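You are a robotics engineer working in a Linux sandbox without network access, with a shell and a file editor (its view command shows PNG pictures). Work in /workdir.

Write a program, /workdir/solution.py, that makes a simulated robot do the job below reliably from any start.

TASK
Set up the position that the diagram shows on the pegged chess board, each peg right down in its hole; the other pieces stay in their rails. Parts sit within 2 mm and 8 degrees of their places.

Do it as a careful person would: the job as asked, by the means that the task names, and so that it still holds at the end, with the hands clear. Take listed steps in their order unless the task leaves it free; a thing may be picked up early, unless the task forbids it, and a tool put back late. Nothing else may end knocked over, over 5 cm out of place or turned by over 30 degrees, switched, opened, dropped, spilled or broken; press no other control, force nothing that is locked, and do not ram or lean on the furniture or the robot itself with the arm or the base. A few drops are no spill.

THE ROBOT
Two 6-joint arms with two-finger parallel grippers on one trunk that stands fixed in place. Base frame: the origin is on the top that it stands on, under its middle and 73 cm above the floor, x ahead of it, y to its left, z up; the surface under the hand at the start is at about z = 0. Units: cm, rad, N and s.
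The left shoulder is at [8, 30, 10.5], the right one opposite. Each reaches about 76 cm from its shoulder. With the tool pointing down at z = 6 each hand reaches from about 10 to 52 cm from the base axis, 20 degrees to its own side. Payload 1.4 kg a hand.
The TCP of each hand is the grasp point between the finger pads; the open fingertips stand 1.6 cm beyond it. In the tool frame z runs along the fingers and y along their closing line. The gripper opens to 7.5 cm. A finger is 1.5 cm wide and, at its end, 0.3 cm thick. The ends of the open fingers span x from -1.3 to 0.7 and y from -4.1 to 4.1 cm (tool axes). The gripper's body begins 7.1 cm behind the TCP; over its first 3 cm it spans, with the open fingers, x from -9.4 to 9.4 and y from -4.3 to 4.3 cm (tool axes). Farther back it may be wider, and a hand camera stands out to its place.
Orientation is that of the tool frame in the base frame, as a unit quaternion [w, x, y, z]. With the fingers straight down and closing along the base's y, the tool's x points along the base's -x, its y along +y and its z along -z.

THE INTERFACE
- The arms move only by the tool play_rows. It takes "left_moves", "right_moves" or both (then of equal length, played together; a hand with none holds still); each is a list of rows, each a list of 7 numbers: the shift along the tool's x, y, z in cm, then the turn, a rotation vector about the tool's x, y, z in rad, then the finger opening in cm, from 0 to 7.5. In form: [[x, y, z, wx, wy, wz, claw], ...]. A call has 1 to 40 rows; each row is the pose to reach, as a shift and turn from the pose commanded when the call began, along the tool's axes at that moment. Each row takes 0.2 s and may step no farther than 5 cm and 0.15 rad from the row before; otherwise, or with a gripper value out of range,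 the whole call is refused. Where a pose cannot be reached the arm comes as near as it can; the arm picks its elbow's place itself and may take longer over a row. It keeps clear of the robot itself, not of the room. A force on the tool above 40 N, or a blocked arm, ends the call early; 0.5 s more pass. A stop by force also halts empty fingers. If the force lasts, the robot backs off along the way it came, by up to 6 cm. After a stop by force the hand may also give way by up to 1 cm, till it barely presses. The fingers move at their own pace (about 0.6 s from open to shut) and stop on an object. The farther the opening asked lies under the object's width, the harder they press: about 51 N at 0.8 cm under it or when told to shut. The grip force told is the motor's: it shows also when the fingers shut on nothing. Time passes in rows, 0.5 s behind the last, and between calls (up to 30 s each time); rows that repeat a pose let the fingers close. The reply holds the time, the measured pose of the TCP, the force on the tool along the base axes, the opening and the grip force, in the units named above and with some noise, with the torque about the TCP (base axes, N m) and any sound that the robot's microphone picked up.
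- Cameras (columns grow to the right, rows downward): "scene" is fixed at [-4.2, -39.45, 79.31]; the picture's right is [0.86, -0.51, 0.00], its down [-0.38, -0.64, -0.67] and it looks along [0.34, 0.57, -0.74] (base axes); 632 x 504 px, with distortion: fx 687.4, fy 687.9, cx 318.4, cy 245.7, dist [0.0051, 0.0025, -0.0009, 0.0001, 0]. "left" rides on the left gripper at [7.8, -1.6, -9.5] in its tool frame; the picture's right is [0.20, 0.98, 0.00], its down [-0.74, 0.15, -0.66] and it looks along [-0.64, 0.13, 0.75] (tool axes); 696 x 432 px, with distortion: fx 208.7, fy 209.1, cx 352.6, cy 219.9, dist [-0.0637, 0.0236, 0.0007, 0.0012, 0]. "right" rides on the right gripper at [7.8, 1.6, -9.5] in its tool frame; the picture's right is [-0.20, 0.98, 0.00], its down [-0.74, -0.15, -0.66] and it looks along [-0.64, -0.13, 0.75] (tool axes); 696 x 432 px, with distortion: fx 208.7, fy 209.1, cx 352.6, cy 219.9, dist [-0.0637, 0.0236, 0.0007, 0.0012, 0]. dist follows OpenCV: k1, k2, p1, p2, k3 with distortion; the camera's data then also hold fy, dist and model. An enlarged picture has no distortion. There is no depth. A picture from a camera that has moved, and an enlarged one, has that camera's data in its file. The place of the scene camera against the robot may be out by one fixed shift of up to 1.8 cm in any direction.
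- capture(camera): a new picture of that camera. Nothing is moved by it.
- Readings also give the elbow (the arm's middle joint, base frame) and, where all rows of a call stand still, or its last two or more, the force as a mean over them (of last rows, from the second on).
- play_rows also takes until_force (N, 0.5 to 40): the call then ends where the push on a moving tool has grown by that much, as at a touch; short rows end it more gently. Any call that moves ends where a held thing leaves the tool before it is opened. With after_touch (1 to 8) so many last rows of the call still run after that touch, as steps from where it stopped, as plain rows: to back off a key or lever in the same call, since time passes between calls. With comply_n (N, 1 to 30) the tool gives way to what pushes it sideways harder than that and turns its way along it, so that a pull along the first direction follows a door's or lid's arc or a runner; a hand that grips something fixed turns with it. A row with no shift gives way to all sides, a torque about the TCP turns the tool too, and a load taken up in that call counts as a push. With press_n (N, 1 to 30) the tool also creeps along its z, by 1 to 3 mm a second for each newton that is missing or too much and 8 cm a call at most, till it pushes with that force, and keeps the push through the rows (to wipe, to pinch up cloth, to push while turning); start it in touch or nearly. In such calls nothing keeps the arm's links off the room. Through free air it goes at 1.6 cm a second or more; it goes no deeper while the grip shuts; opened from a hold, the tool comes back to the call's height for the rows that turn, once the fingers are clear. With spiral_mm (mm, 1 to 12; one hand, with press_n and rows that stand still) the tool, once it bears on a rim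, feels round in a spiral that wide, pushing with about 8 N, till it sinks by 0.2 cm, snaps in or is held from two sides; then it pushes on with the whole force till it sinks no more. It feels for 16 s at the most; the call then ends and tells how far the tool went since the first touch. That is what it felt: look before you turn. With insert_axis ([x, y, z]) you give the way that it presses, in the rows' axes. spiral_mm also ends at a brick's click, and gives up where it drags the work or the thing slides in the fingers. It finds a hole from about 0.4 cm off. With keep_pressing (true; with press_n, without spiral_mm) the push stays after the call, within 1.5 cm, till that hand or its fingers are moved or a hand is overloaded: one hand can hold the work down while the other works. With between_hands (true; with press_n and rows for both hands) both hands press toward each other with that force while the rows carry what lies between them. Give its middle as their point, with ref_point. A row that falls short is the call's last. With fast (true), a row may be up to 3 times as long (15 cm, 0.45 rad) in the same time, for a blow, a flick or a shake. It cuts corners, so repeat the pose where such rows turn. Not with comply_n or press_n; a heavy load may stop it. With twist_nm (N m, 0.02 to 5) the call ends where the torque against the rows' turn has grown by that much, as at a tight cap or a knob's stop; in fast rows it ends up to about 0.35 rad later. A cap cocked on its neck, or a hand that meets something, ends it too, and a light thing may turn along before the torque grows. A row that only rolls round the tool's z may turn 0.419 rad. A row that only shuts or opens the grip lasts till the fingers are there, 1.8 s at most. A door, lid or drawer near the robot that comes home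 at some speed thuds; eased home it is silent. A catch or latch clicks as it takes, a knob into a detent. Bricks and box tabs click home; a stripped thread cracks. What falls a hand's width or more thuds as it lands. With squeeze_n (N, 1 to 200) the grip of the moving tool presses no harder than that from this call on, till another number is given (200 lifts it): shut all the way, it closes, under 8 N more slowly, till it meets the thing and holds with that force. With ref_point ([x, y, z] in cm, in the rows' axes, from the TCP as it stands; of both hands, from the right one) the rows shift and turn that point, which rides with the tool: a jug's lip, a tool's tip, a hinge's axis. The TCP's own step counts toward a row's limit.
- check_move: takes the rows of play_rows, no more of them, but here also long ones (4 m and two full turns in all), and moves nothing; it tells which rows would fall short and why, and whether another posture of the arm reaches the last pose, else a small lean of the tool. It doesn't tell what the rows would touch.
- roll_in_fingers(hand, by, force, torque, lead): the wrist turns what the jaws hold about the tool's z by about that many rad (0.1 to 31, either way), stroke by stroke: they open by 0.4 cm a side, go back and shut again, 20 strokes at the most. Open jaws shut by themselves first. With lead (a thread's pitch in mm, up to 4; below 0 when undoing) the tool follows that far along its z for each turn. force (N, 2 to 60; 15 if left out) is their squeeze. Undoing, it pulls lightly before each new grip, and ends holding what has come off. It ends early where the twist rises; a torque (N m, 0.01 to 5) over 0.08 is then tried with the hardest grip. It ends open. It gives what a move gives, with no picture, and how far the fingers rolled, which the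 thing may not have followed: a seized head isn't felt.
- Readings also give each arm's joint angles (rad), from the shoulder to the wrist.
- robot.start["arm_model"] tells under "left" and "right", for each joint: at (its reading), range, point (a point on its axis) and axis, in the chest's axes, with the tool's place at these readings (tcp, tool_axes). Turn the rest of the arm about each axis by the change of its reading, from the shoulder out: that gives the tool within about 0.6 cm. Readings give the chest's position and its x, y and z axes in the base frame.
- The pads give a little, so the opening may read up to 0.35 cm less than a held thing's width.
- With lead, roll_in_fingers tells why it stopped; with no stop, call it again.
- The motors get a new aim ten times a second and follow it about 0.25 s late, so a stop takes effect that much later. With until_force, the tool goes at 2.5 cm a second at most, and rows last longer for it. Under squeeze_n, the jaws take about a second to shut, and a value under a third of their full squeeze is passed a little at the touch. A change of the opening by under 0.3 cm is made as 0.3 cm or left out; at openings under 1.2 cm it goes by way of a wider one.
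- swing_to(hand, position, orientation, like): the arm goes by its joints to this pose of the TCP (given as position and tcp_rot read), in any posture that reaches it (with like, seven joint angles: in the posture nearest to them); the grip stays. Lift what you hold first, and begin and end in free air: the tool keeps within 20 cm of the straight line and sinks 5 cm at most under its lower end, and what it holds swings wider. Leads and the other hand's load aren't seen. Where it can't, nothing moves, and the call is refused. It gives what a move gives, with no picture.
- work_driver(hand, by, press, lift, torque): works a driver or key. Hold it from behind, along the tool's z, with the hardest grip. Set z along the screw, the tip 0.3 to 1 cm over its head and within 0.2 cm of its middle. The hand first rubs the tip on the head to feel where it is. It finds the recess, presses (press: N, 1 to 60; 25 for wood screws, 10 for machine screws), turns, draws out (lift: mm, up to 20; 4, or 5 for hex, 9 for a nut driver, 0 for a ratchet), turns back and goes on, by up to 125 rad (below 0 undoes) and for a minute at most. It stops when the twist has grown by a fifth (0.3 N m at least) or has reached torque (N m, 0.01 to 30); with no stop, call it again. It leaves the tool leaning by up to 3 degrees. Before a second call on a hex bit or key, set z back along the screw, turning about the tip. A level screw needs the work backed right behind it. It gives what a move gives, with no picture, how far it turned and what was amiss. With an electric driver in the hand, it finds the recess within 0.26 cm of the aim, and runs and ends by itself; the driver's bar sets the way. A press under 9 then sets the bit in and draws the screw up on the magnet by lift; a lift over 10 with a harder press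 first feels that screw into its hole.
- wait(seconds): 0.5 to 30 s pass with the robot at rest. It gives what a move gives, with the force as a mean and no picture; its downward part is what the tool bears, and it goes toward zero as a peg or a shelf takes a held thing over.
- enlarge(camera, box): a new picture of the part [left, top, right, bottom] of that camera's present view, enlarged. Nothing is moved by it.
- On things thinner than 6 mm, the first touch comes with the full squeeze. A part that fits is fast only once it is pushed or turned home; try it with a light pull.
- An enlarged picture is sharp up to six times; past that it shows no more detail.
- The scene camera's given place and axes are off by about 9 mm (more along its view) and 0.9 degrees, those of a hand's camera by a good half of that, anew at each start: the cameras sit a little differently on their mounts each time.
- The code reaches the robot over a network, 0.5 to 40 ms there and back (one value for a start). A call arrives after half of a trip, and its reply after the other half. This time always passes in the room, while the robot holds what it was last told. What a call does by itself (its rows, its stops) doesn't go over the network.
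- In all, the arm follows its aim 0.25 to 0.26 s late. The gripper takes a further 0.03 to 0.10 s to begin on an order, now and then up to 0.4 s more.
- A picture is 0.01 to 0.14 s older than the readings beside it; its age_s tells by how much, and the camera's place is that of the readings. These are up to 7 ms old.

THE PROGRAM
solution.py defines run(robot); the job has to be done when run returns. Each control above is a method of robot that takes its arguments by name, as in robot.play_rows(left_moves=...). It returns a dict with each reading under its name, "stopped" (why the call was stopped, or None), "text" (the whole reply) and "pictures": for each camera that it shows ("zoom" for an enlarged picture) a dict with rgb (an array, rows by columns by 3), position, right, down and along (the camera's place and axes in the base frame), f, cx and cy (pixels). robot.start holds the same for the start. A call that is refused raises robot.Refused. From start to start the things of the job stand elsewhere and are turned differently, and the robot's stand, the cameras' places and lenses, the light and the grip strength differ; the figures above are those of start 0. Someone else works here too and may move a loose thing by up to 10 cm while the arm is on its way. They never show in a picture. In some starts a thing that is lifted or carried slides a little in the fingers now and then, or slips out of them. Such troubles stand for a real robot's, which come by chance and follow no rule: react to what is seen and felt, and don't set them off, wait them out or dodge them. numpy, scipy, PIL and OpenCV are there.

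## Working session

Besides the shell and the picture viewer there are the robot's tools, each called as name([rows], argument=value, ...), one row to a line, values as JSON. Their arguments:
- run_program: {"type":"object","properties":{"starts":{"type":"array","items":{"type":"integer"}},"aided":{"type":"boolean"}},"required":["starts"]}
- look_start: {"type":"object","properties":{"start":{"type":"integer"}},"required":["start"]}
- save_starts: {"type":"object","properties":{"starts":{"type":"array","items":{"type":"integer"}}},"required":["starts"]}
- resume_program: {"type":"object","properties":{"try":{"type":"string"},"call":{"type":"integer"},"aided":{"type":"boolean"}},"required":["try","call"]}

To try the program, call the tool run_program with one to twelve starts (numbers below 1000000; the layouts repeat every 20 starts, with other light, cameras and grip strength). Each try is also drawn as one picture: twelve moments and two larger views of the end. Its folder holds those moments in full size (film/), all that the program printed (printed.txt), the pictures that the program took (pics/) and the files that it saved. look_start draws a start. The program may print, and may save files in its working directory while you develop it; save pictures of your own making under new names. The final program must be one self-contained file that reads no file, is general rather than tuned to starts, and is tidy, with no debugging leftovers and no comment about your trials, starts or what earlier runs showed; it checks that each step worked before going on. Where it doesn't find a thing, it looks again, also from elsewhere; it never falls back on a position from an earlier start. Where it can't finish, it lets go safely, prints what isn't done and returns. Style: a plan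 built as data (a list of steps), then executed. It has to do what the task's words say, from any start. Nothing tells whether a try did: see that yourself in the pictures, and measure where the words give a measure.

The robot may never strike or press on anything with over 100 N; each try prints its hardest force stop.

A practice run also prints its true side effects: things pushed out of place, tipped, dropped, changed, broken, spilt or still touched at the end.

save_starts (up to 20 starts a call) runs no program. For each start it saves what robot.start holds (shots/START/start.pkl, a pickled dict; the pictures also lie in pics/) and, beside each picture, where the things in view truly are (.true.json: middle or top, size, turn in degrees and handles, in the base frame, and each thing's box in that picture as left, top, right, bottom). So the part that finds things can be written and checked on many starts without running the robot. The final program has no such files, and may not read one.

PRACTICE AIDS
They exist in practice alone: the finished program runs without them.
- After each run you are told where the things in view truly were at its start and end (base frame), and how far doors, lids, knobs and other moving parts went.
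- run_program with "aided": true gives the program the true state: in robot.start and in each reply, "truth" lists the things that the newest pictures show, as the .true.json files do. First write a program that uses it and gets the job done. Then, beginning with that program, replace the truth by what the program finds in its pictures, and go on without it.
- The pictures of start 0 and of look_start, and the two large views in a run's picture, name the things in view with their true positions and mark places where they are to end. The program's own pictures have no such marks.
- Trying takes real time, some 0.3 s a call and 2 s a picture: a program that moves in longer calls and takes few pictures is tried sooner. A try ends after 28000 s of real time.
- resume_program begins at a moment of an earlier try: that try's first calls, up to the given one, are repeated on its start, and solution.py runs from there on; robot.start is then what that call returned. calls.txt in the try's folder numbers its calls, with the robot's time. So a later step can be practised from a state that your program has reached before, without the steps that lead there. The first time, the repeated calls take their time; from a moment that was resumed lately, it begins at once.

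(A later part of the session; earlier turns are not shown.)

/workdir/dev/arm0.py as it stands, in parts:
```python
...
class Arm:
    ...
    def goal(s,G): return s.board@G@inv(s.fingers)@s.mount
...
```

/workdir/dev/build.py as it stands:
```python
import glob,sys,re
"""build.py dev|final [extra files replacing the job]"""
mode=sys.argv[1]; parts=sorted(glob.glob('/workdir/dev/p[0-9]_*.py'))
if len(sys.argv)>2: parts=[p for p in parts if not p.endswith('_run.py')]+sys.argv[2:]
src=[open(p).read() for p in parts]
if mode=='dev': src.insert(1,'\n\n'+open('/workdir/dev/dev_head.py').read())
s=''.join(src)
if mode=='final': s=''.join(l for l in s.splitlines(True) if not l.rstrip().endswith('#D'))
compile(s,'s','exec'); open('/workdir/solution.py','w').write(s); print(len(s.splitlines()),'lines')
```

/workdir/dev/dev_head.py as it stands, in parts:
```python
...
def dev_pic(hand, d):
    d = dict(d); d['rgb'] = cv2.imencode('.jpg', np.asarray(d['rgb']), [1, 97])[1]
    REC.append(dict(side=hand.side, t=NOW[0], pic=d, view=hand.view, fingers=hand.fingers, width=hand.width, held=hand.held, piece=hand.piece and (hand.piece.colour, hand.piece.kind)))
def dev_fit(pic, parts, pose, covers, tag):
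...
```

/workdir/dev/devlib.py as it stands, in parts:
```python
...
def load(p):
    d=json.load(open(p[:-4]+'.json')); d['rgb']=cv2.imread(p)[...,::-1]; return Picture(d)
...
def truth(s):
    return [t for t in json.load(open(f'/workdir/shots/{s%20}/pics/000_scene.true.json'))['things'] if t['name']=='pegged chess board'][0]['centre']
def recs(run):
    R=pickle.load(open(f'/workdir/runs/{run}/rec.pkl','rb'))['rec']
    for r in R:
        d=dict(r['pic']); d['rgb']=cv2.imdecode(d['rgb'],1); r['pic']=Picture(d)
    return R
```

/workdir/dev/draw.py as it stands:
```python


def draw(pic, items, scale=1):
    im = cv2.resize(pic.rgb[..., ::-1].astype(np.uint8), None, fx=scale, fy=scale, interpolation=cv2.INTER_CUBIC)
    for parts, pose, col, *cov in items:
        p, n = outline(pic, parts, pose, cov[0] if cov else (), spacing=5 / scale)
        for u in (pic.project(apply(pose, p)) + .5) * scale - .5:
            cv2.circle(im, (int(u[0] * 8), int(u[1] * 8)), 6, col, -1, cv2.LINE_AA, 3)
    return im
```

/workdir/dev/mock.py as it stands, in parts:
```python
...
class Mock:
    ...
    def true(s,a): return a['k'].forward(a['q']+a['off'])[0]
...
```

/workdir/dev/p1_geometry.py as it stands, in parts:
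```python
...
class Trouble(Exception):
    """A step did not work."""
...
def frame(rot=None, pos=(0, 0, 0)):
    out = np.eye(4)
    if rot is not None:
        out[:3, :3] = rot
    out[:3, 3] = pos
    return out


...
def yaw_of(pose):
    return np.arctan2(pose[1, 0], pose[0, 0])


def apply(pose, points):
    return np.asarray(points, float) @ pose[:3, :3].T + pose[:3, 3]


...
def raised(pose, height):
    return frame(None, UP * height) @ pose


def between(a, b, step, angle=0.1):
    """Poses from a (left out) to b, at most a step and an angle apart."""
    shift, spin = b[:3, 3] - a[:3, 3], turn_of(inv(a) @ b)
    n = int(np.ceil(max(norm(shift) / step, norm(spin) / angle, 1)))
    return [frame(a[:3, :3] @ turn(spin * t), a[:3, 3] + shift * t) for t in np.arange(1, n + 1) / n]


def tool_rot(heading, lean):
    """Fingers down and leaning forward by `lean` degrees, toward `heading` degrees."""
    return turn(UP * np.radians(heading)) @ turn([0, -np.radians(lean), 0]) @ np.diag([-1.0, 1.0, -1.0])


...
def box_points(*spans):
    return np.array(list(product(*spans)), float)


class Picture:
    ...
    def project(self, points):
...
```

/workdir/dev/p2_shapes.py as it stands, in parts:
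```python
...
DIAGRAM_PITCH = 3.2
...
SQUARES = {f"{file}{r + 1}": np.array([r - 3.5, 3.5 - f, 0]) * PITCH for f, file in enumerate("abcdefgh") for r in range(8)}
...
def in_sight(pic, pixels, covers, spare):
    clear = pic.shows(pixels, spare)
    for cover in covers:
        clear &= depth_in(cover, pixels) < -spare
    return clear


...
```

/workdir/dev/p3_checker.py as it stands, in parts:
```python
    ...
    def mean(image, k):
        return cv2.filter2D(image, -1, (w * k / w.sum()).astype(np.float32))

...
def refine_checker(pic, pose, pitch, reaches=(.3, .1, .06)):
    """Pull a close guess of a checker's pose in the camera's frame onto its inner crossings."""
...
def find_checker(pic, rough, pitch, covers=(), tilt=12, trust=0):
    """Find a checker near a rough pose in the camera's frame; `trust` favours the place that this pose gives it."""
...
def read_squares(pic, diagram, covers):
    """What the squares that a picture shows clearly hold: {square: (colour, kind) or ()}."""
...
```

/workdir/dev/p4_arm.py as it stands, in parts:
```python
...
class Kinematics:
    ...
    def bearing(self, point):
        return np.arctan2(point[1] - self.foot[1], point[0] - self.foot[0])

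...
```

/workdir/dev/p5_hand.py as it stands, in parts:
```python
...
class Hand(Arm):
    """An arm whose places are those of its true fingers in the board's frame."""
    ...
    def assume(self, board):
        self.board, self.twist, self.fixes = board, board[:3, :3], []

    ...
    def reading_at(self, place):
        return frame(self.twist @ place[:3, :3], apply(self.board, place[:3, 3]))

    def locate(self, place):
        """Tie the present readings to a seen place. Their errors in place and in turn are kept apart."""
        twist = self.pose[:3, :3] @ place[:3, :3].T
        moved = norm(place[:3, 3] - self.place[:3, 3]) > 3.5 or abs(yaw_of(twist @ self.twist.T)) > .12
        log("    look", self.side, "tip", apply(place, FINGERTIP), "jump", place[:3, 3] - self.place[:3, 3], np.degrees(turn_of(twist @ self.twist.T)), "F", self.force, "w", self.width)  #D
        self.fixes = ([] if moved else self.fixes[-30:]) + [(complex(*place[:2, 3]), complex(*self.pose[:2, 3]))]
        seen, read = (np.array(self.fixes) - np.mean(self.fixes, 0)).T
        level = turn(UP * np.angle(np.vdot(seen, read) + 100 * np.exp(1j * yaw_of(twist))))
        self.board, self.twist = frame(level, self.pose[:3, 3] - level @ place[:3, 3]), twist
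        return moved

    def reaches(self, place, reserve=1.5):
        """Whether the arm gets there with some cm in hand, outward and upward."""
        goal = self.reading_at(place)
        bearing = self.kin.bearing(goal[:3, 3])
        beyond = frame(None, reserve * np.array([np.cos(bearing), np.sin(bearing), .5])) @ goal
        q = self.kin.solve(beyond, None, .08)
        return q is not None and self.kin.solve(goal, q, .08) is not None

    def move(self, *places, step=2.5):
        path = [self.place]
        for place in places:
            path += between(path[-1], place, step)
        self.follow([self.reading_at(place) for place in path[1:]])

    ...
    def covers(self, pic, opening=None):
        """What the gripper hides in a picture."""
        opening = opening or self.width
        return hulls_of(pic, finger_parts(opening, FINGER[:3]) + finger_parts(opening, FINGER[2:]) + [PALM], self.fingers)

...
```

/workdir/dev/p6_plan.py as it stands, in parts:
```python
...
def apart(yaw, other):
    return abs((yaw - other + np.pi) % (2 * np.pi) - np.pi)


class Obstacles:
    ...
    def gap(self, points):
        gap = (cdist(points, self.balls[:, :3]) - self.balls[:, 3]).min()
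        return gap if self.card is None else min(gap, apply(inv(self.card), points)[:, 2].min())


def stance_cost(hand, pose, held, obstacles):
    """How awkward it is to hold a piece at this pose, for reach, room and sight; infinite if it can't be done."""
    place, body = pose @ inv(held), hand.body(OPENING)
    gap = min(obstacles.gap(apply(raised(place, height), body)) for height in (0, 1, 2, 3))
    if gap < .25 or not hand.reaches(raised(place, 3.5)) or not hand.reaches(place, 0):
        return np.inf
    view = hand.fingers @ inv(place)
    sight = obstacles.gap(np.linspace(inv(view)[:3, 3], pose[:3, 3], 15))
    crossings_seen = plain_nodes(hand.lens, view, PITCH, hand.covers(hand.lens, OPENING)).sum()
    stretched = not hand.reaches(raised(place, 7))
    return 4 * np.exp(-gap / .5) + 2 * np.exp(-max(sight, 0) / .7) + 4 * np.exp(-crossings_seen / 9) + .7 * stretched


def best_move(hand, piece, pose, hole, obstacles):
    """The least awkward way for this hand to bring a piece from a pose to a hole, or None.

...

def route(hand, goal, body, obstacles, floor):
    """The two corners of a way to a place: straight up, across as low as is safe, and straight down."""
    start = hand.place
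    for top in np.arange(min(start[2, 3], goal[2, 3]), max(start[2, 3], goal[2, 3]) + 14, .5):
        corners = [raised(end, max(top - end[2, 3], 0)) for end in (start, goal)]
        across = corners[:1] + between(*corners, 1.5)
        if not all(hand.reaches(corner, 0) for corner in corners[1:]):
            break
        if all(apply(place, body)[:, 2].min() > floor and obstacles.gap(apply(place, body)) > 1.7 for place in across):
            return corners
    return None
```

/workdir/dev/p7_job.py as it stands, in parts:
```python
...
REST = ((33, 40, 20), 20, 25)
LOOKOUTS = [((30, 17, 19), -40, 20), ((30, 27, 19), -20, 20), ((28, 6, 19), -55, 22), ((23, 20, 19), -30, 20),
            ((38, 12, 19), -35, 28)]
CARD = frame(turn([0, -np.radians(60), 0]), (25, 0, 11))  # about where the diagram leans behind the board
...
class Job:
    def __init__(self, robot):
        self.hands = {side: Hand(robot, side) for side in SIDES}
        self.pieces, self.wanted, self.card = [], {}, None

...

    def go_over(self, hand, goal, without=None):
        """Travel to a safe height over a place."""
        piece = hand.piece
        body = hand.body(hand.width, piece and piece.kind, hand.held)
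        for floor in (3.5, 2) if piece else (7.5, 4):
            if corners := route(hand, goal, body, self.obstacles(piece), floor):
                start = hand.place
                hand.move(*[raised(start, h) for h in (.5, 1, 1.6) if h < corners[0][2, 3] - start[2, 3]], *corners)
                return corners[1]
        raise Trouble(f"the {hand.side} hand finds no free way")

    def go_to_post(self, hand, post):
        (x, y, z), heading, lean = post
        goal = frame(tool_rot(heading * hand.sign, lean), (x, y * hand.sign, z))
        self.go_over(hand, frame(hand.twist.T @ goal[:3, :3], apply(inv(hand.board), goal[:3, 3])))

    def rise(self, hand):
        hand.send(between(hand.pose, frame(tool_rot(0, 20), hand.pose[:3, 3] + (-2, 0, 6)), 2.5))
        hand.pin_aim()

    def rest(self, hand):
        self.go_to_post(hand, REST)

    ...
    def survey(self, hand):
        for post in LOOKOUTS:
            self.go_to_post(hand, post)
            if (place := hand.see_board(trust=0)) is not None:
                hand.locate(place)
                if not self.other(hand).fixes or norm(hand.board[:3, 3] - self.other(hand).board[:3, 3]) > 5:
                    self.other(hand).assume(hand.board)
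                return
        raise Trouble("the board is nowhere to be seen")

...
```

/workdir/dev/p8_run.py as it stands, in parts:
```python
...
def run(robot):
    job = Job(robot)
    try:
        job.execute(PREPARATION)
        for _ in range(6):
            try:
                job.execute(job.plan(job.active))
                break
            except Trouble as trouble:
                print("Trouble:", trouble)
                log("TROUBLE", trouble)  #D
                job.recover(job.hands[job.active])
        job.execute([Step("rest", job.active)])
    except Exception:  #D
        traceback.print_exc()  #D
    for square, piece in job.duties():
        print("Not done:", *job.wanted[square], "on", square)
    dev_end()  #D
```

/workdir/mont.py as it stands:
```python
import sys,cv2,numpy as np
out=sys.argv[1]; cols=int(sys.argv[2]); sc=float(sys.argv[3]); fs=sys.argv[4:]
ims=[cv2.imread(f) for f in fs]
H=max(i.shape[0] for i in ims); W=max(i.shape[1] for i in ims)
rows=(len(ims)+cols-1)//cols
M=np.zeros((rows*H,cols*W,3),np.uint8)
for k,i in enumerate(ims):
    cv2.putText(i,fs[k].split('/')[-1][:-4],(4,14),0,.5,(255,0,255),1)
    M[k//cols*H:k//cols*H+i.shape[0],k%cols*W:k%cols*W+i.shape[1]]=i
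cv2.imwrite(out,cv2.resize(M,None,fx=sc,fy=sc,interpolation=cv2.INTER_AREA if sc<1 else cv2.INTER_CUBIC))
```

```bash
cd /workdir/dev && cat mock.py devlib.py
```

```text
"""Crude offline stand-in for the robot: python mock.py START [seed] [key=value ...]"""
import sys,os,pickle,json,time,copy
import numpy as np, cv2
args=sys.argv[1:]; START=int(args[0]); OPT=dict(a.split('=') for a in args[1:] if '=' in a)
os.makedirs(f'/workdir/tmp/mock{START}',exist_ok=True); os.chdir(f'/workdir/tmp/mock{START}')
S={}; exec(compile(open('/workdir/solution.py').read(),'/workdir/solution.py','exec'),S)
globals().update({k:v for k,v in S.items() if not k.startswith('__') and k not in('START','OPT','time')})
rng=np.random.default_rng(int(OPT.get('seed',START)))
P=pickle.load(open('/workdir/tmp/patches.pkl','rb'))
tex=np.zeros((384,384,3),np.float32)
for f in range(8):
    for r in range(8):
        n='abcdefgh'[f]+str(r+1); tex[(7-r)*48:(8-r)*48,f*48:f*48+48]=P[n][1] if n in 'g2 d1 f4 b3 c7 e6 g6'.split() else np.median(P['a1' if (f+r)%2==0 else 'e4'][1],(0,1))
WID=dict(pawn=1.43,rook=1.71,knight=.95,bishop=1.5,queen=1.66,king=1.68)
class Mock:
    class Refused(Exception): pass
    def __init__(s):
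        st=pickle.load(open(f'/workdir/shots/{START%20}/start.pkl','rb')); s.start=st; s.t=0; s.n=0; s.pics=0
        c=[t for t in json.load(open(f'/workdir/shots/{START%20}/pics/000_scene.true.json'))['things'] if t['name']=='pegged chess board'][0]['centre']
        s.board=frame(None,[c[0],c[1],3.3]); s.card=s.board@frame(turn([0,-np.radians(60),0]),[25.5,rng.uniform(-4,7),11])
        s.pieces=[]
        for side,col,ks in (('left','white','rook queen pawn king bishop knight'),('right','black','bishop rook king knight pawn queen')):
            for h,k in zip(RAILS[side],ks.split()): s.pieces.append(dict(col=col,kind=k,pose=s.board@standing(h,-SIDES[side]*np.pi/2)))
        s.A={}
        for side in SIDES:
            k=Kinematics(st,side); st['pictures'][side]['dist']=[0]*5; cam=inv(k.chest@k.tool)@Picture(st['pictures'][side]).pose
            s.A[side]=dict(k=k,q=k.at.copy(),cmd=raised(k.chest@k.tool,.5),off=rng.normal(0,1,6)*[.01,.008,.008,.025,.025,.025],cam=cam,tcam=nudged(cam,rng.normal(0,1,6)*([.005]*3+[.3]*3)),w=7.5,held=None,band=JOINT_FRICTION*rng.uniform(.7,1.3,6))
        s.lifts=0
    def true(s,a): return a['k'].forward(a['q']+a['off'])[0]
    def force_to(s,a,T):
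        q=a['k'].solve(T,a['q']+a['off'],-.1)
        if q is not None: a['q']=q-a['off']
    def reply(s,stopped=None,text=''):
        r=dict(stopped=stopped,text=text,time_s=s.t); s.n+=1
        for side,a in s.A.items():
            T=a['k'].forward(a['q'])[0]; x,y,z,w=Rotation.from_matrix(T[:3,:3]).as_quat()
            r.update({side+'_position':T[:3,3].round(2).tolist(),side+'_tcp_rot':np.round([w,x,y,z],3).tolist(),side+'_force':[0,0,0],side+'_moment':[0,0,0],side+'_grip_width':a['w'],side+'_gripper_force':0,side+'_joint angles':np.insert(a['q'],2,0).round(3).tolist()})
        return r
    def ground(s,p):
        x,y=p[:2]
        return 0 if max(abs(x),abs(y))<13.8 else -.2 if abs(x)<14 and abs(abs(y)-20.5)<2.7 else -2.4 if abs(x-.5)<16 and abs(y)<28 else -3.3
    def fall(s,p):
        T=inv(s.board)@p['pose']; tip=apply(T,PEG_TIP); h=min(HOLES.values(),key=lambda h:norm(h[:2]-tip[:2]))
        if norm(h[:2]-tip[:2])<.3 and tip[2]<h[2]+.3 and T[2,2]>.95: p['pose']=s.board@frame(turn(UP*yaw_of(T)),h); return
        for _ in range(100):
            at=np.r_[tip[:2]+rng.normal(0,3,2),0] if 'at' not in OPT else np.array([*eval(OPT['at']),0.]); R=turn(UP*rng.uniform(0,6.3))@turn([0,np.radians(93),0])
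            ends=[at+R[:,2]*z+R[:,1]*y for z in(-1,0,2,4) for y in (-1,1)]
            if len({s.ground(e) for e in ends})==1 and all(norm(apply(inv(s.board),q['pose'][:3,3])[:2]-e[:2])>1.6 for q in s.pieces if q is not p for e in ends): break
        p['pose']=s.board@frame(R,at+UP*(s.ground(at)+1.045)); print('MOCK: fell',p['col'],p['kind'],at.round(1),R[:,2].round(2))
    def step(s,a,T,g):
        qc=a['k'].solve(T,a['q'])
        if qc is None: return 'reach'
        a['cmd']=T; q0=a['q']; before=s.true(a); b=a['band']*rng.uniform(.85,1.1,6)
        a['q']=np.where(abs(qc-q0)>b,qc-np.sign(qc-q0)*b,q0); H=s.true(a)
        if g is not None and g>a['w']+.1:
            if a['held']: p=a['held'][0]; a['held']=None; s.fall(p)
            a['w']=g
        elif g is not None and g<a['w']-.1 and not a['held']:
            a['w']=g
            for p in s.pieces:
                D=inv(H)@p['pose']; ax=apply(D,np.linspace(.3,piece_balls(p['kind'])[-1,2],12)[:,None]*UP); ok=(abs(ax[:,0]+.2)<1)&(abs(ax[:,1])<2)&(abs(ax[:,2]-.4)<1.2)
                if ok.any() and g<WID[p['kind']]:
                    H=H@frame(None,[0,ax[ok,1].mean(),0]); s.force_to(a,H); a['held']=[p,inv(s.true(a))@p['pose'],p['pose'][:3,3].copy()]; a['w']=WID[p['kind']]; s.lifts+=1; return
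        if a['held']:
            p,D,from_=a['held']; T0=inv(s.board)@before@D; T1=inv(s.board)@H@D; tip=apply(T1,PEG_TIP); t0=apply(T0,PEG_TIP)
            h=min(HOLES.values(),key=lambda h:norm(h[:2]-t0[:2])); fix=np.zeros(3)
            if T1[2,2]>.7 and tip[2]<s.ground(tip):
                if norm(h[:2]-(t0 if t0[2]<h[2]-.05 else (tip+t0)/2)[:2])<.27: fix=np.r_[h[:2]-tip[:2],max(0,h[2]-.9-tip[2])]
                else: fix=np.r_[(t0-tip)[:2]*(t0[2]<s.ground(tip)+.02),s.ground(tip)-tip[2]]
                s.force_to(a,frame(None,s.board[:3,:3]@fix)@H); H=s.true(a)
            p['pose']=H@D
            if str(s.lifts) in OPT.get('slide','').split(',') and norm(p['pose'][:3,3]-from_)>8 and not p.get('slid'):
                p['slid']=1; g_=frame(None,UP*2.5); a['held'][1]=frame(None,[rng.normal(0,.2),0,.4])@D@g_@frame(turn([0,rng.normal(0,.2),0]))@inv(g_); print('MOCK: slid')
            if str(s.lifts) in OPT.get('drop','').split(',') and norm(p['pose'][:3,3]-from_)>float(OPT.get('after',12)):
                a['held']=None; a['w']=0; s.fall(p); return 'dropped'
        pts=apply(H,gripper_points(a['w'],a['cam'][:3,3]))
        for p in s.pieces:
            if not(a['held'] and a['held'][0] is p):
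                B=piece_balls(p['kind']); gap=(cdist(pts,apply(p['pose'],B[:,:3]))-B[:,3]).min()
                if gap<-.05: print('MOCK: touch',p['col'],p['kind'],round(gap,2),'t',round(s.t))
        low=min(q[2]-s.ground(q) for q in apply(inv(s.board),pts))
        if low<-.1: print('MOCK: ground',round(low,2),'t',round(s.t))
    def play_rows(s,left_moves=None,right_moves=None,**k):
        side='left' if left_moves else 'right'; rows=np.array(left_moves or right_moves); a=s.A[side]; c=a['cmd']; last=c
        assert len(rows)<=40
        if 'move' in OPT and s.t>float(OPT['move']) and not any(b['held'] and 0 for b in s.A.values()) and s.true(a)[2,3]>12:
            del OPT['move']; M=frame(None,s.board[:3,3]+[-1,rng.choice([-6,6]),0])@frame(turn([0,0,float(OPT.get('spin',0))]))@frame(None,-s.board[:3,3]); s.board=M@s.board; print('MOCK: moved',s.board[:3,3])
            for p in s.pieces: p['pose']=M@p['pose']
        for r in rows:
            T=c@frame(turn(r[3:6]),r[:3]); D=inv(last)@T; assert norm(D[:3,3])<=5 and norm(turn_of(D))<=.15,(D,); last=T; s.t+=.2
            e=s.step(a,T,r[6])
            if e=='reach': return s.reply(None,'out of reach')
            if e: return s.reply('the held thing left')
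        s.t+=.5
        return s.reply()
    def swing_to(s,hand,position,orientation):
        w,x,y,z=orientation; s.step(s.A[hand],frame(Rotation.from_quat([x,y,z,w]).as_matrix(),position),None); s.t+=1; return s.reply()
    def shot(s,side,f,c):
        a=s.A[side]; d=dict(s.start['pictures'][side]); C=a['k'].forward(a['q'])[0]@a['cam']; T=s.true(a)@a['tcam']; s.pics+=1
        d.update(position=C[:3,3].round(2).tolist(),right=C[:3,0].tolist(),down=C[:3,1].tolist(),along=C[:3,2].tolist(),f=f,fy=f,cx=c[0],cy=c[1])
        pic=Picture(d); v,u=np.mgrid[0:864,0:1392].astype(np.float32); rays=np.stack([((u-.5)/2-c[0])/f,((v-.5)/2-c[1])/f,np.ones_like(u)],-1).astype(np.float32)
        im=np.full((864,1392,3),170,np.uint8)
        def hit(F,z):
            M=(inv(F)@T).astype(np.float32); r=cv2.transform(rays,M[:3,:3]); t=(z-M[2,3])/r[...,2]; t[t<0]=1e4
            return M[0,3]+t*r[...,0],M[1,3]+t*r[...,1]
        x,y=hit(s.board,-3.3); im[(abs(x)<60)&(abs(y)<70)]=(165,110,65)
        x,y=hit(s.card,0); im[(abs(x)<15)&(abs(y+5)<21)]=(220,215,200); m=(abs(x)<12.8)&(abs(y)<12.8); im[m]=tex[np.clip(((12.8-x[m])*15).astype(int),0,383),np.clip(((12.8-y[m])*15).astype(int),0,383)]
        x,y=hit(s.board,-2.4); im[(abs(x-.5)<16)&(abs(y)<28)]=(45,85,65)
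        x,y=hit(s.board,-.2); im[(abs(x)<14)&(abs(y-20.5)<2.7)]=(95,60,45); im[(abs(x)<14)&(abs(y+20.5)<2.7)]=(200,140,70)
        x,y=hit(s.board,0); im[(abs(x)<13.8)&(abs(y)<13.8)]=(110,65,45); m=(abs(x)<12)&(abs(y)<12); x,y=x[m],y[m]
        col=np.where(((np.floor(x/3)+np.floor(y/3))%2==0)[:,None],(225,190,110),(135,70,45)); col[np.hypot(x%3-1.5,y%3-1.5)<.35]=(25,15,10); im[m]=col
        items=[]
        for p in s.pieces:
            low=apply(inv(s.board)@p['pose'],PEG_TIP)
            for k,part in enumerate(piece_parts(p['kind'],low[2]>s.ground(low)-.2)): items.append((apply(inv(T)@p['pose'],part),np.array((232,215,170) if p['col']=='white' else (32,24,20))*(1-.04*(k%3))))
        for part in finger_parts(a['w'],FINGER[:3])+finger_parts(a['w'],FINGER[2:])+[PALM]: items.append((apply(inv(a['tcam']),part),np.array((60,58,56))))
        for pts,col in sorted(items,key=lambda i:-norm(i[0].mean(0))):
            if pts[:,2].min()>.5: cv2.fillConvexPoly(im,cv2.convexHull(((pic.project(pts)*2+.5)*16).astype(np.int32)),col.tolist(),cv2.LINE_8,4)
        im=cv2.GaussianBlur(cv2.resize(im,(696,432),interpolation=cv2.INTER_AREA),(0,0),.7)
        d['rgb']=np.clip(im+rng.normal(0,1.5,im.shape),0,255).astype(np.uint8); s.n+=1
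        return d
    def capture(s,camera):
        d=s.start['pictures'][camera]; return dict(pictures={camera:s.shot(camera,d['f'],(d['cx'],d['cy']))})
    def enlarge(s,camera,box):
        assert 0<=box[0]<box[2]<=696 and 0<=box[1]<box[3]<=432,box
        d=s.start['pictures'][camera]; k=696/(box[2]-box[0]); return dict(pictures={'zoom':s.shot(camera,d['f']*k,((d['cx']-box[0])*k,(d['cy']-box[1])*k))})
m=Mock(); t=time.time(); run(m)
out=[]
for p in m.pieces:
    T=inv(m.board)@p['pose']; h=[n for n,v in HOLES.items() if norm(v-T[:3,3])<.05]
    if not h or h[0] in SQUARES: out.append(f"{p['col'][0]}{p['kind']}:{h[0] if h else T[:3,3].round(1)}")
print('END',START,'t %.0f calls %d pics %d real %.0f'%(m.t,m.n,m.pics,time.time()-t),*out)
import glob,json,pickle,time,sys,os
def log(*a): print(*a)
def dev_note(arm,*a): arm.force=0
def dev_pic(*a): pass
def dev_fit(*a): pass
exec(compile(''.join(open(f).read() for f in sorted(glob.glob('/workdir/dev/p[0-9]_*.py'))),'all','exec'))
exec(open('/workdir/dev/draw.py').read())
np.set_printoptions(precision=2,suppress=True,linewidth=170)
def load(p):
    d=json.load(open(p[:-4]+'.json')); d['rgb']=cv2.imread(p)[...,::-1]; return Picture(d)
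def tile(ims,cols,out='/workdir/tmp/m.png',sc=1):
    H=max(i.shape[0] for i in ims); W=max(i.shape[1] for i in ims); rows=-(-len(ims)//cols)
    M=np.zeros((rows*H,cols*W,3),np.uint8)
    for k,i in enumerate(ims): M[k//cols*H:k//cols*H+i.shape[0],k%cols*W:k%cols*W+i.shape[1]]=i
    cv2.imwrite(out,cv2.resize(M,None,fx=sc,fy=sc,interpolation=cv2.INTER_AREA if sc<1 else cv2.INTER_CUBIC))
def truth(s):
    return [t for t in json.load(open(f'/workdir/shots/{s%20}/pics/000_scene.true.json'))['things'] if t['name']=='pegged chess board'][0]['centre']
def recs(run):
    R=pickle.load(open(f'/workdir/runs/{run}/rec.pkl','rb'))['rec']
    for r in R:
        d=dict(r['pic']); d['rgb']=cv2.imdecode(d['rgb'],1); r['pic']=Picture(d)
    return R
```

```bash
cd /workdir/dev && python - <<'E'
s=open('p6_plan.py').read()
i=s.index('def route(')
s=s[:i]+'''def route(hand, goal, body, obstacles, floor):
    """Places that lead up and across to above a goal, or None. They dip where the arm doesn't reach that high."""
    def clear(place, height, gap):
        points = apply(place, body)
        return points[:, 2].min() > height and obstacles.gap(points) > gap

    line = [hand.place] + between(hand.place, goal, 2)
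    for top in np.arange(min(line[0][2, 3], goal[2, 3]), 25, .5):
        way = [raised(place, max(top - place[2, 3], 0)) for place in line]
        if all(clear(place, floor, 1.7) for place in way):
            break
    for k, place in enumerate(way):
        way[k] = next((raised(place, -dip) for dip in np.arange(0, 12, .5) if hand.reaches(raised(place, -dip), 0)), None)
        if way[k] is None or not clear(way[k], 1.5, .8):
            return None
    return way
'''
open('p6_plan.py','w').write(s)
s=open('p7_job.py').read()
i=s.index('    def go_over('); j=s.index('    def rise(')
s=s[:i]+'''    def go_over(self, hand, goal):
        """Travel to a safe height over a place, by way of a lookout if there is no straight way."""
        body, obstacles = hand.body(hand.width, hand.piece and hand.piece.kind, hand.held), self.obstacles(hand.piece)
        floor = 3.5 if hand.piece else 7.5
        for stop in (goal, hand.post(*LOOKOUTS[0]), goal):
            if way := route(hand, stop, body, obstacles, floor):
                start = hand.place
                hand.move(*[raised(start, h) for h in (.5, 1, 1.6) if h < way[0][2, 3] - start[2, 3]], *way)
                if stop is goal:
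                    return
        raise Trouble(f"the {hand.side} hand finds no free way")

'''+s[j:]
s=s.replace("self.go_to_post(hand, REST)","self.go_over(hand, hand.post(*REST))").replace("self.go_to_post(hand, post)","self.go_over(hand, hand.post(*post))")
s=s.replace("self.pieces, self.wanted, self.card = [], {}, None","self.pieces, self.wanted, self.card, self.active = [], {}, None, \"left\"")
open('p7_job.py','w').write(s)
s=open('p5_hand.py').read()
s=s.replace('''    def locate(self, place):''','''    def post(self, position, heading, lean):
        """The place for a pose that is given in the base frame for the left hand, mirrored for the right one."""
        position = apply(inv(self.board), np.multiply(position, (1, self.sign, 1)))
        return frame(self.twist.T @ tool_rot(heading * self.sign, lean), position)

    def locate(self, place):''')
open('p5_hand.py','w').write(s)
E
python build.py dev && (python mock.py 0 > /workdir/tmp/m0.txt 2>&1 & python mock.py 12 > /workdir/tmp/m12.txt 2>&1; wait); cat /workdir/tmp/m0.txt /workdir/tmp/m12.txt; grep -h "plan\|TROUBLE" /workdir/tmp/mock0/log.txt /workdir/tmp/mock12/log.txt
```

```text
1275 lines
The diagram shows: white pawn b3, white rook d1, white knight f4, white king g2, black king c7, black bishop e6, black pawn g6
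END 0 t 209 calls 232 pics 121 real 54 wrook:d1 wpawn:b3 wking:g2 wknight:f4 bbishop:e6 bking:c7 bpawn:g6
The diagram shows: white pawn b3, white rook d1, white knight f4, white king g2, black king c7, black bishop e6, black pawn g6
END 12 t 208 calls 227 pics 121 real 55 wrook:d1 wpawn:b3 wking:g2 wknight:f4 bbishop:e6 bking:c7 bpawn:g6
   34 plan the black king right c7 cost 1.8 lean 35 [30. 45.]
   34 plan the black bishop right e6 cost 1.0 lean 28 [0. 0.]
   34 plan the black pawn right g6 cost 0.7 lean 22 [45. 45.]
   34 plan the white king left g2 cost 0.2 lean 22 [-30. -30.]
   34 plan the white knight left f4 cost 2.5 lean 22 [-90. -90.]
   34 plan the white rook left d1 cost 0.5 lean 22 [30. 30.]
   34 plan the white pawn left b3 cost 0.5 lean 22 [0. 0.]
   34 plan the black king right c7 cost 0.6 lean 22 [30. 30.]
   34 plan the black bishop right e6 cost 0.8 lean 22 [0. 0.]
   34 plan the black pawn right g6 cost 0.7 lean 22 [45. 45.]
   34 plan the white king left g2 cost 0.9 lean 35 [-30. -30.]
   34 plan the white knight left f4 cost 4.2 lean 35 [-90. -90.]
   34 plan the white rook left d1 cost 0.7 lean 22 [-120. -120.]
   34 plan the white pawn left b3 cost 0.5 lean 22 [0. 0.]
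```

```bash
cd /workdir/dev && cat >> dev_head.py <<'E'
TRUTH = [None]
class Spy:
    def __init__(s, robot): s._r = robot; TRUTH[0] = robot.start.get('truth')
    def __getattr__(s, k):
        f = getattr(s._r, k)
        if k not in ('capture', 'enlarge', 'play_rows', 'swing_to', 'wait'): return f
        def g(**kw):
            r = f(**kw)
            if r.get('truth'): TRUTH[0] = r['truth']
            return r
        return g
E
sed -i "s/held=hand.held, piece=/held=hand.held, truth=TRUTH[0], piece=/" dev_head.py
sed -i 's/^    job = Job(robot)$/    robot = Spy(robot)  #D\n    job = Job(robot)/' p8_run.py
python - <<'E'
s=open('p6_plan.py').read()
s=s.replace("""    stretched = not hand.reaches(raised(place, 7))
    return 4 * np.exp(-gap / .5) + 2 * np.exp(-max(sight, 0) / .7) + 4 * np.exp(-crossings_seen / 9) + .7 * stretched
""","""    stretched = not hand.reaches(raised(place, 7))
    reading = hand.reading_at(place)
    sideways = apart(yaw_of(reading) + np.pi, hand.kin.bearing(reading[:3, 3]))
    return (4 * np.exp(-gap / .5) + 2 * np.exp(-max(sight, 0) / .7) + 4 * np.exp(-crossings_seen / 9)
            + .7 * stretched + .3 * sideways ** 2)
""")
open('p6_plan.py','w').write(s)
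E
python build.py dev; python -c "
import json
for t in json.load(open('/workdir/shots/0/pics/000_scene.true.json'))['things'][:4]: print(t)"
```

```text
1290 lines
{'name': 'pegged chess board', 'centre': [31.7, 10.0, 2.1], 'size': [27.6, 27.6, 2.4], 'yaw': -90.0, 'tilt': 0, 'foot_top_z': [0.9, 3.3], 'box': [222, 205, 489, 426]}
{'name': 'pegged white rook', 'centre': [20.2, 29.1, 4.5], 'size': [2.1, 2.1, 4.6], 'yaw': -90.0, 'tilt': 0, 'foot_top_z': [2.2, 6.8], 'box': [213, 221, 229, 247]}
{'name': 'pegged white pawn', 'centre': [29.4, 29.1, 4.2], 'size': [2.1, 2.1, 4.0], 'yaw': -90.0, 'tilt': 0, 'foot_top_z': [2.2, 6.2], 'box': [268, 204, 281, 225]}
{'name': 'pegged white king', 'centre': [34.0, 31.9, 5.6], 'size': [2.1, 2.1, 6.7], 'yaw': -90.0, 'tilt': 0, 'foot_top_z': [2.2, 8.9], 'box': [286, 172, 299, 204]}
```

run_program(starts=[0,12], aided=true)

```text
start 0: the program ran to its end; ended at 12 s after 10 calls; force stops 0; side effects: none; picture: runs/009_start0/film.png
truly, at the start (base frame, cm): pegged chess board middle [31.7, 10.0, 2.1], turned -90.0 degrees; pegged white rook middle [20.2, 29.1, 4.5], turned -90.0 degrees; pegged white pawn middle [29.4, 29.1, 4.2], turned -90.0 degrees; pegged white king middle [34.0, 31.9, 5.6], turned -90.0 degrees; pegged white knight middle [43.2, 31.8, 4.8], turned -90.0 degrees; pegged black bishop middle [20.2, -11.9, 4.9], turned 90.0 degrees; pegged black king middle [29.4, -11.9, 5.6], turned 90.0 degrees; pegged black pawn middle [38.6, -11.9, 4.2], turned 90.0 degrees; pegged white bishop middle [38.6, 29.1, 4.9], turned -90.0 degrees; peg rail middle [31.7, 30.5, 2.0], turned -90.0 degrees; pegged white queen middle [24.8, 31.9, 5.1], turned -90.0 degrees; pegged black queen middle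 [43.2, -9.1, 5.1], turned 90.0 degrees; pegged black knight middle [34.0, -9.0, 4.8], turned 90.0 degrees; peg rail middle [31.7, -10.5, 2.0], turned -90.0 degrees; chess project board middle [32.2, 10.0, 0.5], turned -90.0 degrees; pegged black rook middle [24.8, -9.1, 4.5], turned 90.0 degrees
truly, at the end (base frame, cm): pegged chess board middle [31.7, 10.0, 2.1], turned -90.0 degrees; pegged white rook middle [20.2, 29.1, 4.5], turned -90.0 degrees; pegged white pawn middle [29.4, 29.1, 4.2], turned -90.0 degrees; pegged white king middle [34.0, 31.9, 5.6], turned -90.0 degrees; pegged white knight middle [43.2, 31.8, 4.8], turned -90.0 degrees; pegged black bishop middle [20.2, -11.9, 4.9], turned 90.0 degrees; pegged black king middle [29.4, -11.9, 5.6], turned 90.0 degrees; pegged black pawn middle [38.6, -11.9, 4.2], turned 90.0 degrees; chess project board middle [32.2, 10.0, 0.5], turned -90.0 degrees; pegged white bishop middle [38.6, 29.1, 4.9], turned -90.0 degrees; peg rail middle [31.7, 30.5, 2.0], turned -90.0 degrees; pegged white queen middle [24.8, 31.9, 5.1], turned -90.0 degrees; pegged black knight middle [34.0, -9.0, 4.8], turned 90.0 degrees; pegged black rook middle [24.8, -9.1, 4.5], turned 90.0 degrees; peg rail middle [31.7, -10.5, 2.0], turned -90.0 degrees; pegged black queen middle [43.2, -9.1, 5.1], turned 90.0 degrees
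Traceback (most recent call last):
  File "solution.py", line 1276, in run
    job.execute(PREPARATION)
    ~~~~~~~~~~~^^^^^^^^^^^^^
  File "solution.py", line 1255, in execute
    getattr(self, step.action)(self.hands[step.side], *step.details)
    ~~~~~~~~~~~~~~~~~~~~~~~~~~^^^^^^^^^^^^^^^^^^^^^^^^^^^^^^^^^^^^^^
  File "solution.py", line 1089, in read_diagram
    raise Trouble("the diagram can't be read")
<run_path>.Trouble: the diagram can't be read

start 12: the program ran to its end; ended at 18 s after 14 calls; force stops 0; side effects: none; picture: runs/009_start12/film.png
truly, at the start (base frame, cm): pegged chess board middle [36.7, -10.0, 2.1], turned -90.0 degrees; pegged white rook middle [25.2, 9.1, 4.5], turned -90.0 degrees; pegged white pawn middle [34.4, 9.1, 4.2], turned -90.0 degrees; pegged white king middle [39.0, 11.9, 5.6], turned -90.0 degrees; pegged white knight middle [48.2, 11.8, 4.8], turned -90.0 degrees; pegged black bishop middle [25.2, -31.9, 4.9], turned 90.0 degrees; pegged black king middle [34.4, -31.9, 5.6], turned 90.0 degrees; pegged black pawn middle [43.6, -31.9, 4.2], turned 90.0 degrees; pegged black knight middle [39.0, -29.0, 4.8], turned 90.0 degrees; peg rail middle [36.7, -30.5, 2.0], turned -90.0 degrees; pegged black queen middle [48.2, -29.1, 5.1], turned 90.0 degrees; pegged black rook middle [29.8, -29.1, 4.5], turned 90.0 degrees; pegged white queen middle [29.8, 11.9, 5.1], turned -90.0 degrees; peg rail middle [36.7, 10.5, 2.0], turned -90.0 degrees; pegged white bishop middle [43.6, 9.1, 4.9], turned -90.0 degrees; chess project board middle [37.2, -10.0, 0.5], turned -90.0 degrees
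truly, at the end (base frame, cm): pegged chess board middle [36.7, -10.0, 2.1], turned -90.0 degrees; pegged white king middle [39.0, 11.9, 5.6], turned -90.0 degrees; pegged white knight middle [48.2, 11.8, 4.8], turned -90.0 degrees; pegged black bishop middle [25.2, -31.9, 4.9], turned 90.0 degrees; pegged black king middle [34.4, -31.9, 5.6], turned 90.0 degrees; pegged black pawn middle [43.6, -31.9, 4.2], turned 90.0 degrees; pegged black rook middle [29.8, -29.1, 4.5], turned 90.0 degrees; pegged black knight middle [39.0, -29.0, 4.8], turned 90.0 degrees; peg rail middle [36.7, -30.5, 2.0], turned -90.0 degrees; pegged black queen middle [48.2, -29.1, 5.1], turned 90.0 degrees; pegged white bishop middle [43.6, 9.1, 4.9], turned -90.0 degrees; chess project board middle [37.2, -10.0, 0.5], turned -90.0 degrees; peg rail middle [36.7, 10.5, 2.0], turned -90.0 degrees; chess diagram middle [64.6, -18.6, 13.3], turned -89.0 degrees
Traceback (most recent call last):
  File "solution.py", line 1276, in run
    job.execute(PREPARATION)
    ~~~~~~~~~~~^^^^^^^^^^^^^
  File "solution.py", line 1255, in execute
    getattr(self, step.action)(self.hands[step.side], *step.details)
    ~~~~~~~~~~~~~~~~~~~~~~~~~~^^^^^^^^^^^^^^^^^^^^^^^^^^^^^^^^^^^^^^
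  File "solution.py", line 1089, in read_diagram
    raise Trouble("the diagram can't be read")
<run_path>.Trouble: the diagram can't be read
```

```bash
cd /workdir/runs && cat 009_start0/log.txt 009_start12/log.txt; ls 009_start12/pics 009_start0/pics; python /workdir/mont.py /workdir/tmp/m.png 3 0.7 009_start0/pics/*left.png 009_start12/pics/*left.png
```

```text
    0 STEP rise left
    2 STEP rise right
    5 STEP rest right
    7 STEP survey left
   10     crossings 43
   10     look left tip [-0.7   6.12 14.79] jump [  3.91 -10.49   0.81] [ 0.19  3.83 -1.22] F [ 0.6  0.1 -1.7] w 7.49
   10 STEP check_fingers left
   12   fingers left [ 0.77 -0.4   0.03] [ 0.18  0.05 -0.19] share 0.77 0.72
   12     look left tip [-0.87  3.17 10.44] jump [-0.79  0.07 -0.35] [ 0.16 -0.18 -0.12] F [0.5 1.3 3.2] w 7.49
   12     crossings 39
   12     look left tip [-0.98  3.2  10.47] jump [-0.11  0.04  0.04] [ 0.48 -0.17  0.17] F [0.5 1.3 3.2] w 7.49
   12 STEP read_diagram left
    0 STEP rise left
    2 STEP rise right
    5 STEP rest right
    7 STEP survey left
   10     crossings 36
   10     look left tip [-6.58 27.22 14.76] jump [-1.87 10.5   0.71] [-2.12  0.36 -0.23] F [ 1.   0.3 -1.9] w 7.49
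   10 STEP check_fingers left
   14   fingers left [0.08 0.21 0.77] [ 0.06 -0.03 -0.24] share 0.73 0.74
   14     look left tip [ 0.16  3.03 10.6 ] jump [ 0.33  0.03 -0.73] [ 0.14 -0.07 -0.19] F [-4.9  6.  -4. ] w 7.49
   14     crossings 40
   14     look left tip [ 0.13  2.97 10.39] jump [-0.04 -0.08 -0.22] [-0.15  0.85  0.  ] F [-4.9  6.  -4. ] w 7.49
   14 STEP read_diagram left
   17     glyph pawn 0.2 2.6 1.13
   17     glyph rook 0.4 3.8 1.12
   17     glyph knight 0.6 3.3 1.68
   17     glyph king 0.2 3.4 1.12
   17     glyph king 0.2 3.5 0.60
   17     glyph bishop 0.2 2.8 0.34
   17     glyph pawn 0.0 2.7 0.28
009_start0/pics:
000_left.json
000_left.png
000_right.json
000_right.png
000_scene.json
000_scene.png
008_left.json
008_left.png
010_zoom.json
010_zoom.png
011_left.json
011_left.png

009_start12/pics:
000_left.json
000_left.png
000_right.json
000_right.png
000_scene.json
000_scene.png
008_left.json
008_left.png
011_zoom.json
011_zoom.png
012_left.json
012_left.png
014_left.json
014_left.png
015_zoom.json
015_zoom.png
016_zoom.json
016_zoom.png
```

View /workdir/tmp/m.png

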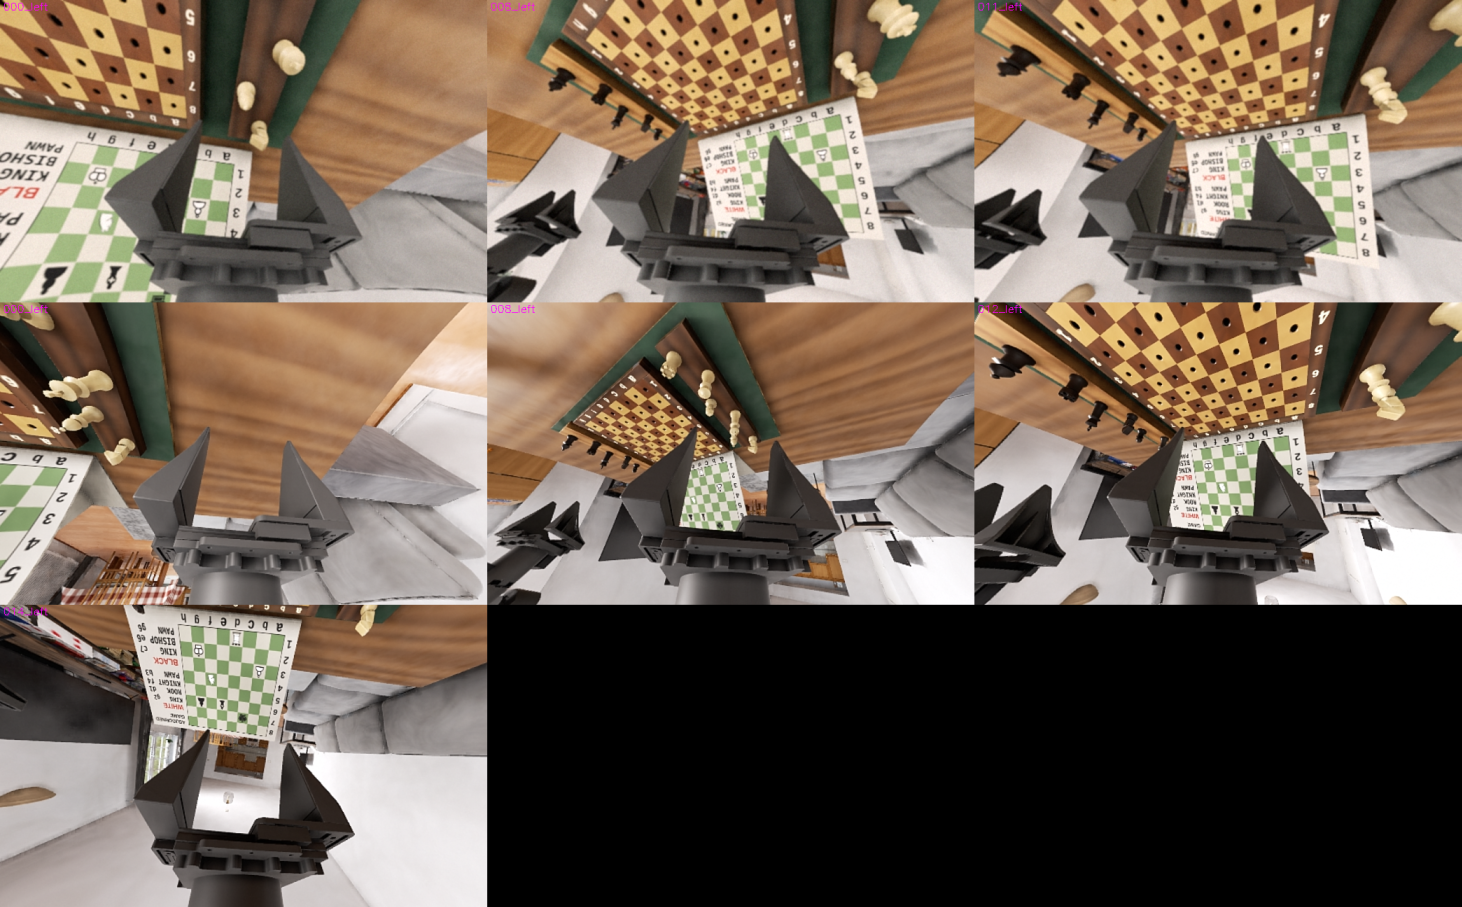

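```bash
cd /workdir/dev && cat > t20.py <<'E'
exec(open('devlib.py').read())
class R: pass
for run,s in (('009_start0',0),('009_start12',12)):
    r=R(); r.start=pickle.load(open(f'/workdir/shots/{s}/start.pkl','rb')); h=Hand(r,'left'); rec=recs(run)
    c=truth(s); h.assume(frame(None,[c[0],c[1],3.3])); h.fingers=rec[-1]['fingers']
    pts=apply(CARD,box_points((-4,4),(-4,4),(0,))*DIAGRAM_PITCH)
    for el in (22,10,0):
      for heading,d,lean in product((-10,),(36,44,52),(42,48,54,60)):
        rot=tool_rot(heading,lean); eye=pts.mean(0)-d*tool_rot(heading,90-el)[:,2]
        place=frame(rot,eye-rot@inv(h.fingers)[:3,3]); px=h.lens.project(apply(h.fingers@inv(place),pts))
        print(s,el,d,lean,h.reading_at(place)[:3,3],in_sight(h.lens,px,h.covers(h.lens),14).all(),h.reaches(place),px[:,1].min().round(),px[:,1].max().round())
rec=recs('009_start12'); card=None
p=rec[-3]; h.fingers=p['fingers']; f=find_checker(p['pic'],p['view']@CARD,DIAGRAM_PITCH,h.covers(p['pic']),tilt=35); print(inv(p['view'])@f.pose)
for q in rec[-2:]:
    g=refine_checker(q['pic'],f.pose,DIAGRAM_PITCH); sq=read_squares(q['pic'],g.pose,h.covers(q['pic'])); print(len(sq),sorted(set(SQUARES)-set(sq)))
E
python t20.py;  python /workdir/mont.py /workdir/tmp/m.png 2 1 /workdir/runs/009_start12/pics/01[56]_zoom.png
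```

```text
0 22 36 42 [35.43 15.05 25.55] False True 66.0 240.0
0 22 36 48 [35.6  15.02 26.77] False True 32.0 219.0
0 22 36 54 [35.64 15.02 28.  ] False True -11.0 198.0
0 22 36 60 [35.56 15.03 29.23] False True -71.0 177.0
0 22 44 42 [28.13 16.34 28.55] False True 85.0 227.0
0 22 44 48 [28.3  16.31 29.77] False True 54.0 206.0
0 22 44 54 [28.34 16.3  31.  ] False True 17.0 185.0
0 22 44 60 [28.25 16.32 32.23] False True -30.0 163.0
0 22 52 42 [20.82 17.63 31.54] False False 98.0 218.0
0 22 52 48 [20.99 17.6  32.76] False False 68.0 197.0
0 22 52 54 [21.03 17.59 33.99] False False 34.0 175.0
0 22 52 60 [20.95 17.61 35.22] False False -7.0 153.0
0 10 36 42 [33.39 15.41 18.31] False True 118.0 277.0
0 10 36 48 [33.56 15.38 19.53] False True 90.0 256.0
0 10 36 54 [33.6  15.38 20.77] False True 60.0 235.0
0 10 36 60 [33.51 15.39 22.  ] False True 24.0 214.0
0 10 44 42 [25.63 16.78 19.7 ] False True 135.0 266.0
0 10 44 48 [25.8  16.75 20.92] False True 109.0 244.0
0 10 44 54 [25.84 16.75 22.16] False True 81.0 223.0
0 10 44 60 [25.75 16.76 23.38] False True 49.0 202.0
0 10 52 42 [17.87 18.15 21.09] False True 147.0 257.0
0 10 52 48 [18.04 18.12 22.31] False True 122.0 236.0
0 10 52 54 [18.08 18.11 23.54] False False 95.0 215.0
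0 10 52 60 [18.   18.13 24.77] False False 65.0 194.0
0 0 36 42 [32.85 15.51 12.06] False True 157.0 310.0
0 0 36 48 [33.02 15.48 13.28] False True 133.0 286.0
0 0 36 54 [33.06 15.47 14.51] False True 107.0 264.0
0 0 36 60 [32.97 15.49 15.74] False True 78.0 243.0
0 0 44 42 [24.97 16.9  12.06] False True 174.0 299.0
0 0 44 48 [25.14 16.87 13.28] False True 151.0 276.0
0 0 44 54 [25.18 16.86 14.51] False True 126.0 254.0
0 0 44 60 [25.1  16.88 15.74] False True 99.0 233.0
0 0 52 42 [17.09 18.29 12.06] False True 186.0 291.0
0 0 52 48 [17.26 18.26 13.28] False True 163.0 268.0
0 0 52 54 [17.3  18.25 14.51] False True 139.0 247.0
0 0 52 60 [17.22 18.27 15.74] False True 113.0 225.0
12 22 36 42 [41.55 -4.59 25.46] False False 67.0 240.0
12 22 36 48 [41.72 -4.62 26.79] False False 32.0 219.0
12 22 36 54 [41.75 -4.63 28.13] False True -10.0 198.0
12 22 36 60 [41.65 -4.61 29.46] False True -70.0 177.0
12 22 44 42 [34.24 -3.3  28.46] False False 86.0 227.0
12 22 44 48 [34.41 -3.33 29.79] False False 54.0 206.0
12 22 44 54 [34.45 -3.34 31.13] True True 18.0 185.0
12 22 44 60 [34.34 -3.32 32.46] False True -29.0 163.0
12 22 52 42 [26.94 -2.02 31.45] False False 98.0 218.0
12 22 52 48 [27.11 -2.05 32.78] False False 69.0 197.0
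12 22 52 54 [27.14 -2.05 34.12] True False 35.0 175.0
12 22 52 60 [27.04 -2.03 35.46] False False -6.0 153.0
12 10 36 42 [39.51 -4.23 18.22] False True 118.0 278.0
12 10 36 48 [39.68 -4.26 19.55] False True 91.0 256.0
12 10 36 54 [39.71 -4.27 20.89] False True 60.0 235.0
12 10 36 60 [39.61 -4.25 22.23] False True 25.0 214.0
12 10 44 42 [31.75 -2.86 19.61] False True 136.0 266.0
12 10 44 48 [31.92 -2.89 20.94] False True 110.0 244.0
12 10 44 54 [31.95 -2.9  22.28] False True 82.0 223.0
12 10 44 60 [31.85 -2.88 23.62] False True 50.0 202.0
12 10 52 42 [23.99 -1.5  21.  ] False True 147.0 258.0
12 10 52 48 [24.16 -1.53 22.33] False True 122.0 236.0
12 10 52 54 [24.19 -1.53 23.67] False True 96.0 215.0
12 10 52 60 [24.09 -1.51 25.01] False True 66.0 194.0
12 0 36 42 [38.97 -4.14 11.97] False True 158.0 310.0
12 0 36 48 [39.14 -4.17 13.3 ] False True 133.0 287.0
12 0 36 54 [39.17 -4.17 14.64] False True 107.0 264.0
12 0 36 60 [39.07 -4.15 15.98] False True 79.0 243.0
12 0 44 42 [31.09 -2.75 11.97] False True 175.0 299.0
12 0 44 48 [31.26 -2.78 13.3 ] False True 151.0 276.0
12 0 44 54 [31.29 -2.78 14.64] False True 127.0 254.0
12 0 44 60 [31.19 -2.77 15.98] False True 100.0 233.0
12 0 52 42 [23.21 -1.36 11.97] False True 186.0 291.0
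12 0 52 48 [23.38 -1.39 13.3 ] False True 163.0 269.0
12 0 52 54 [23.41 -1.39 14.64] False True 139.0 247.0
12 0 52 60 [23.31 -1.38 15.98] False True 114.0 226.0
[[ 0.5  -0.   -0.87 25.48]
 [ 0.    1.   -0.   -3.54]
 [ 0.87 -0.    0.5  11.17]
 [ 0.    0.    0.    1.  ]]
    glyph pawn 0.5 2.7 1.13
    glyph rook 0.3 4.1 1.12
    glyph knight 0.3 3.2 1.68
    glyph king 0.1 3.6 1.12
34 ['a5', 'a6', 'a7', 'a8', 'b5', 'b6', 'b7', 'b8', 'c5', 'c6', 'c7', 'c8', 'd5', 'd6', 'd7', 'd8', 'e5', 'e6', 'e7', 'e8', 'f5', 'f6', 'f7', 'f8', 'g6', 'g7', 'g8', 'h6', 'h7', 'h8']
    glyph king 0.0 3.5 0.60
    glyph bishop 0.2 2.7 0.33
    glyph pawn 0.0 2.8 0.28
34 ['a1', 'a2', 'a3', 'b1', 'b2', 'b3', 'c1', 'c2', 'c3', 'd1', 'd2', 'd3', 'd4', 'e1', 'e2', 'e3', 'e4', 'f1', 'f2', 'f3', 'f4', 'f8', 'g1', 'g2', 'g3', 'g4', 'h1', 'h2', 'h3', 'h4']
```

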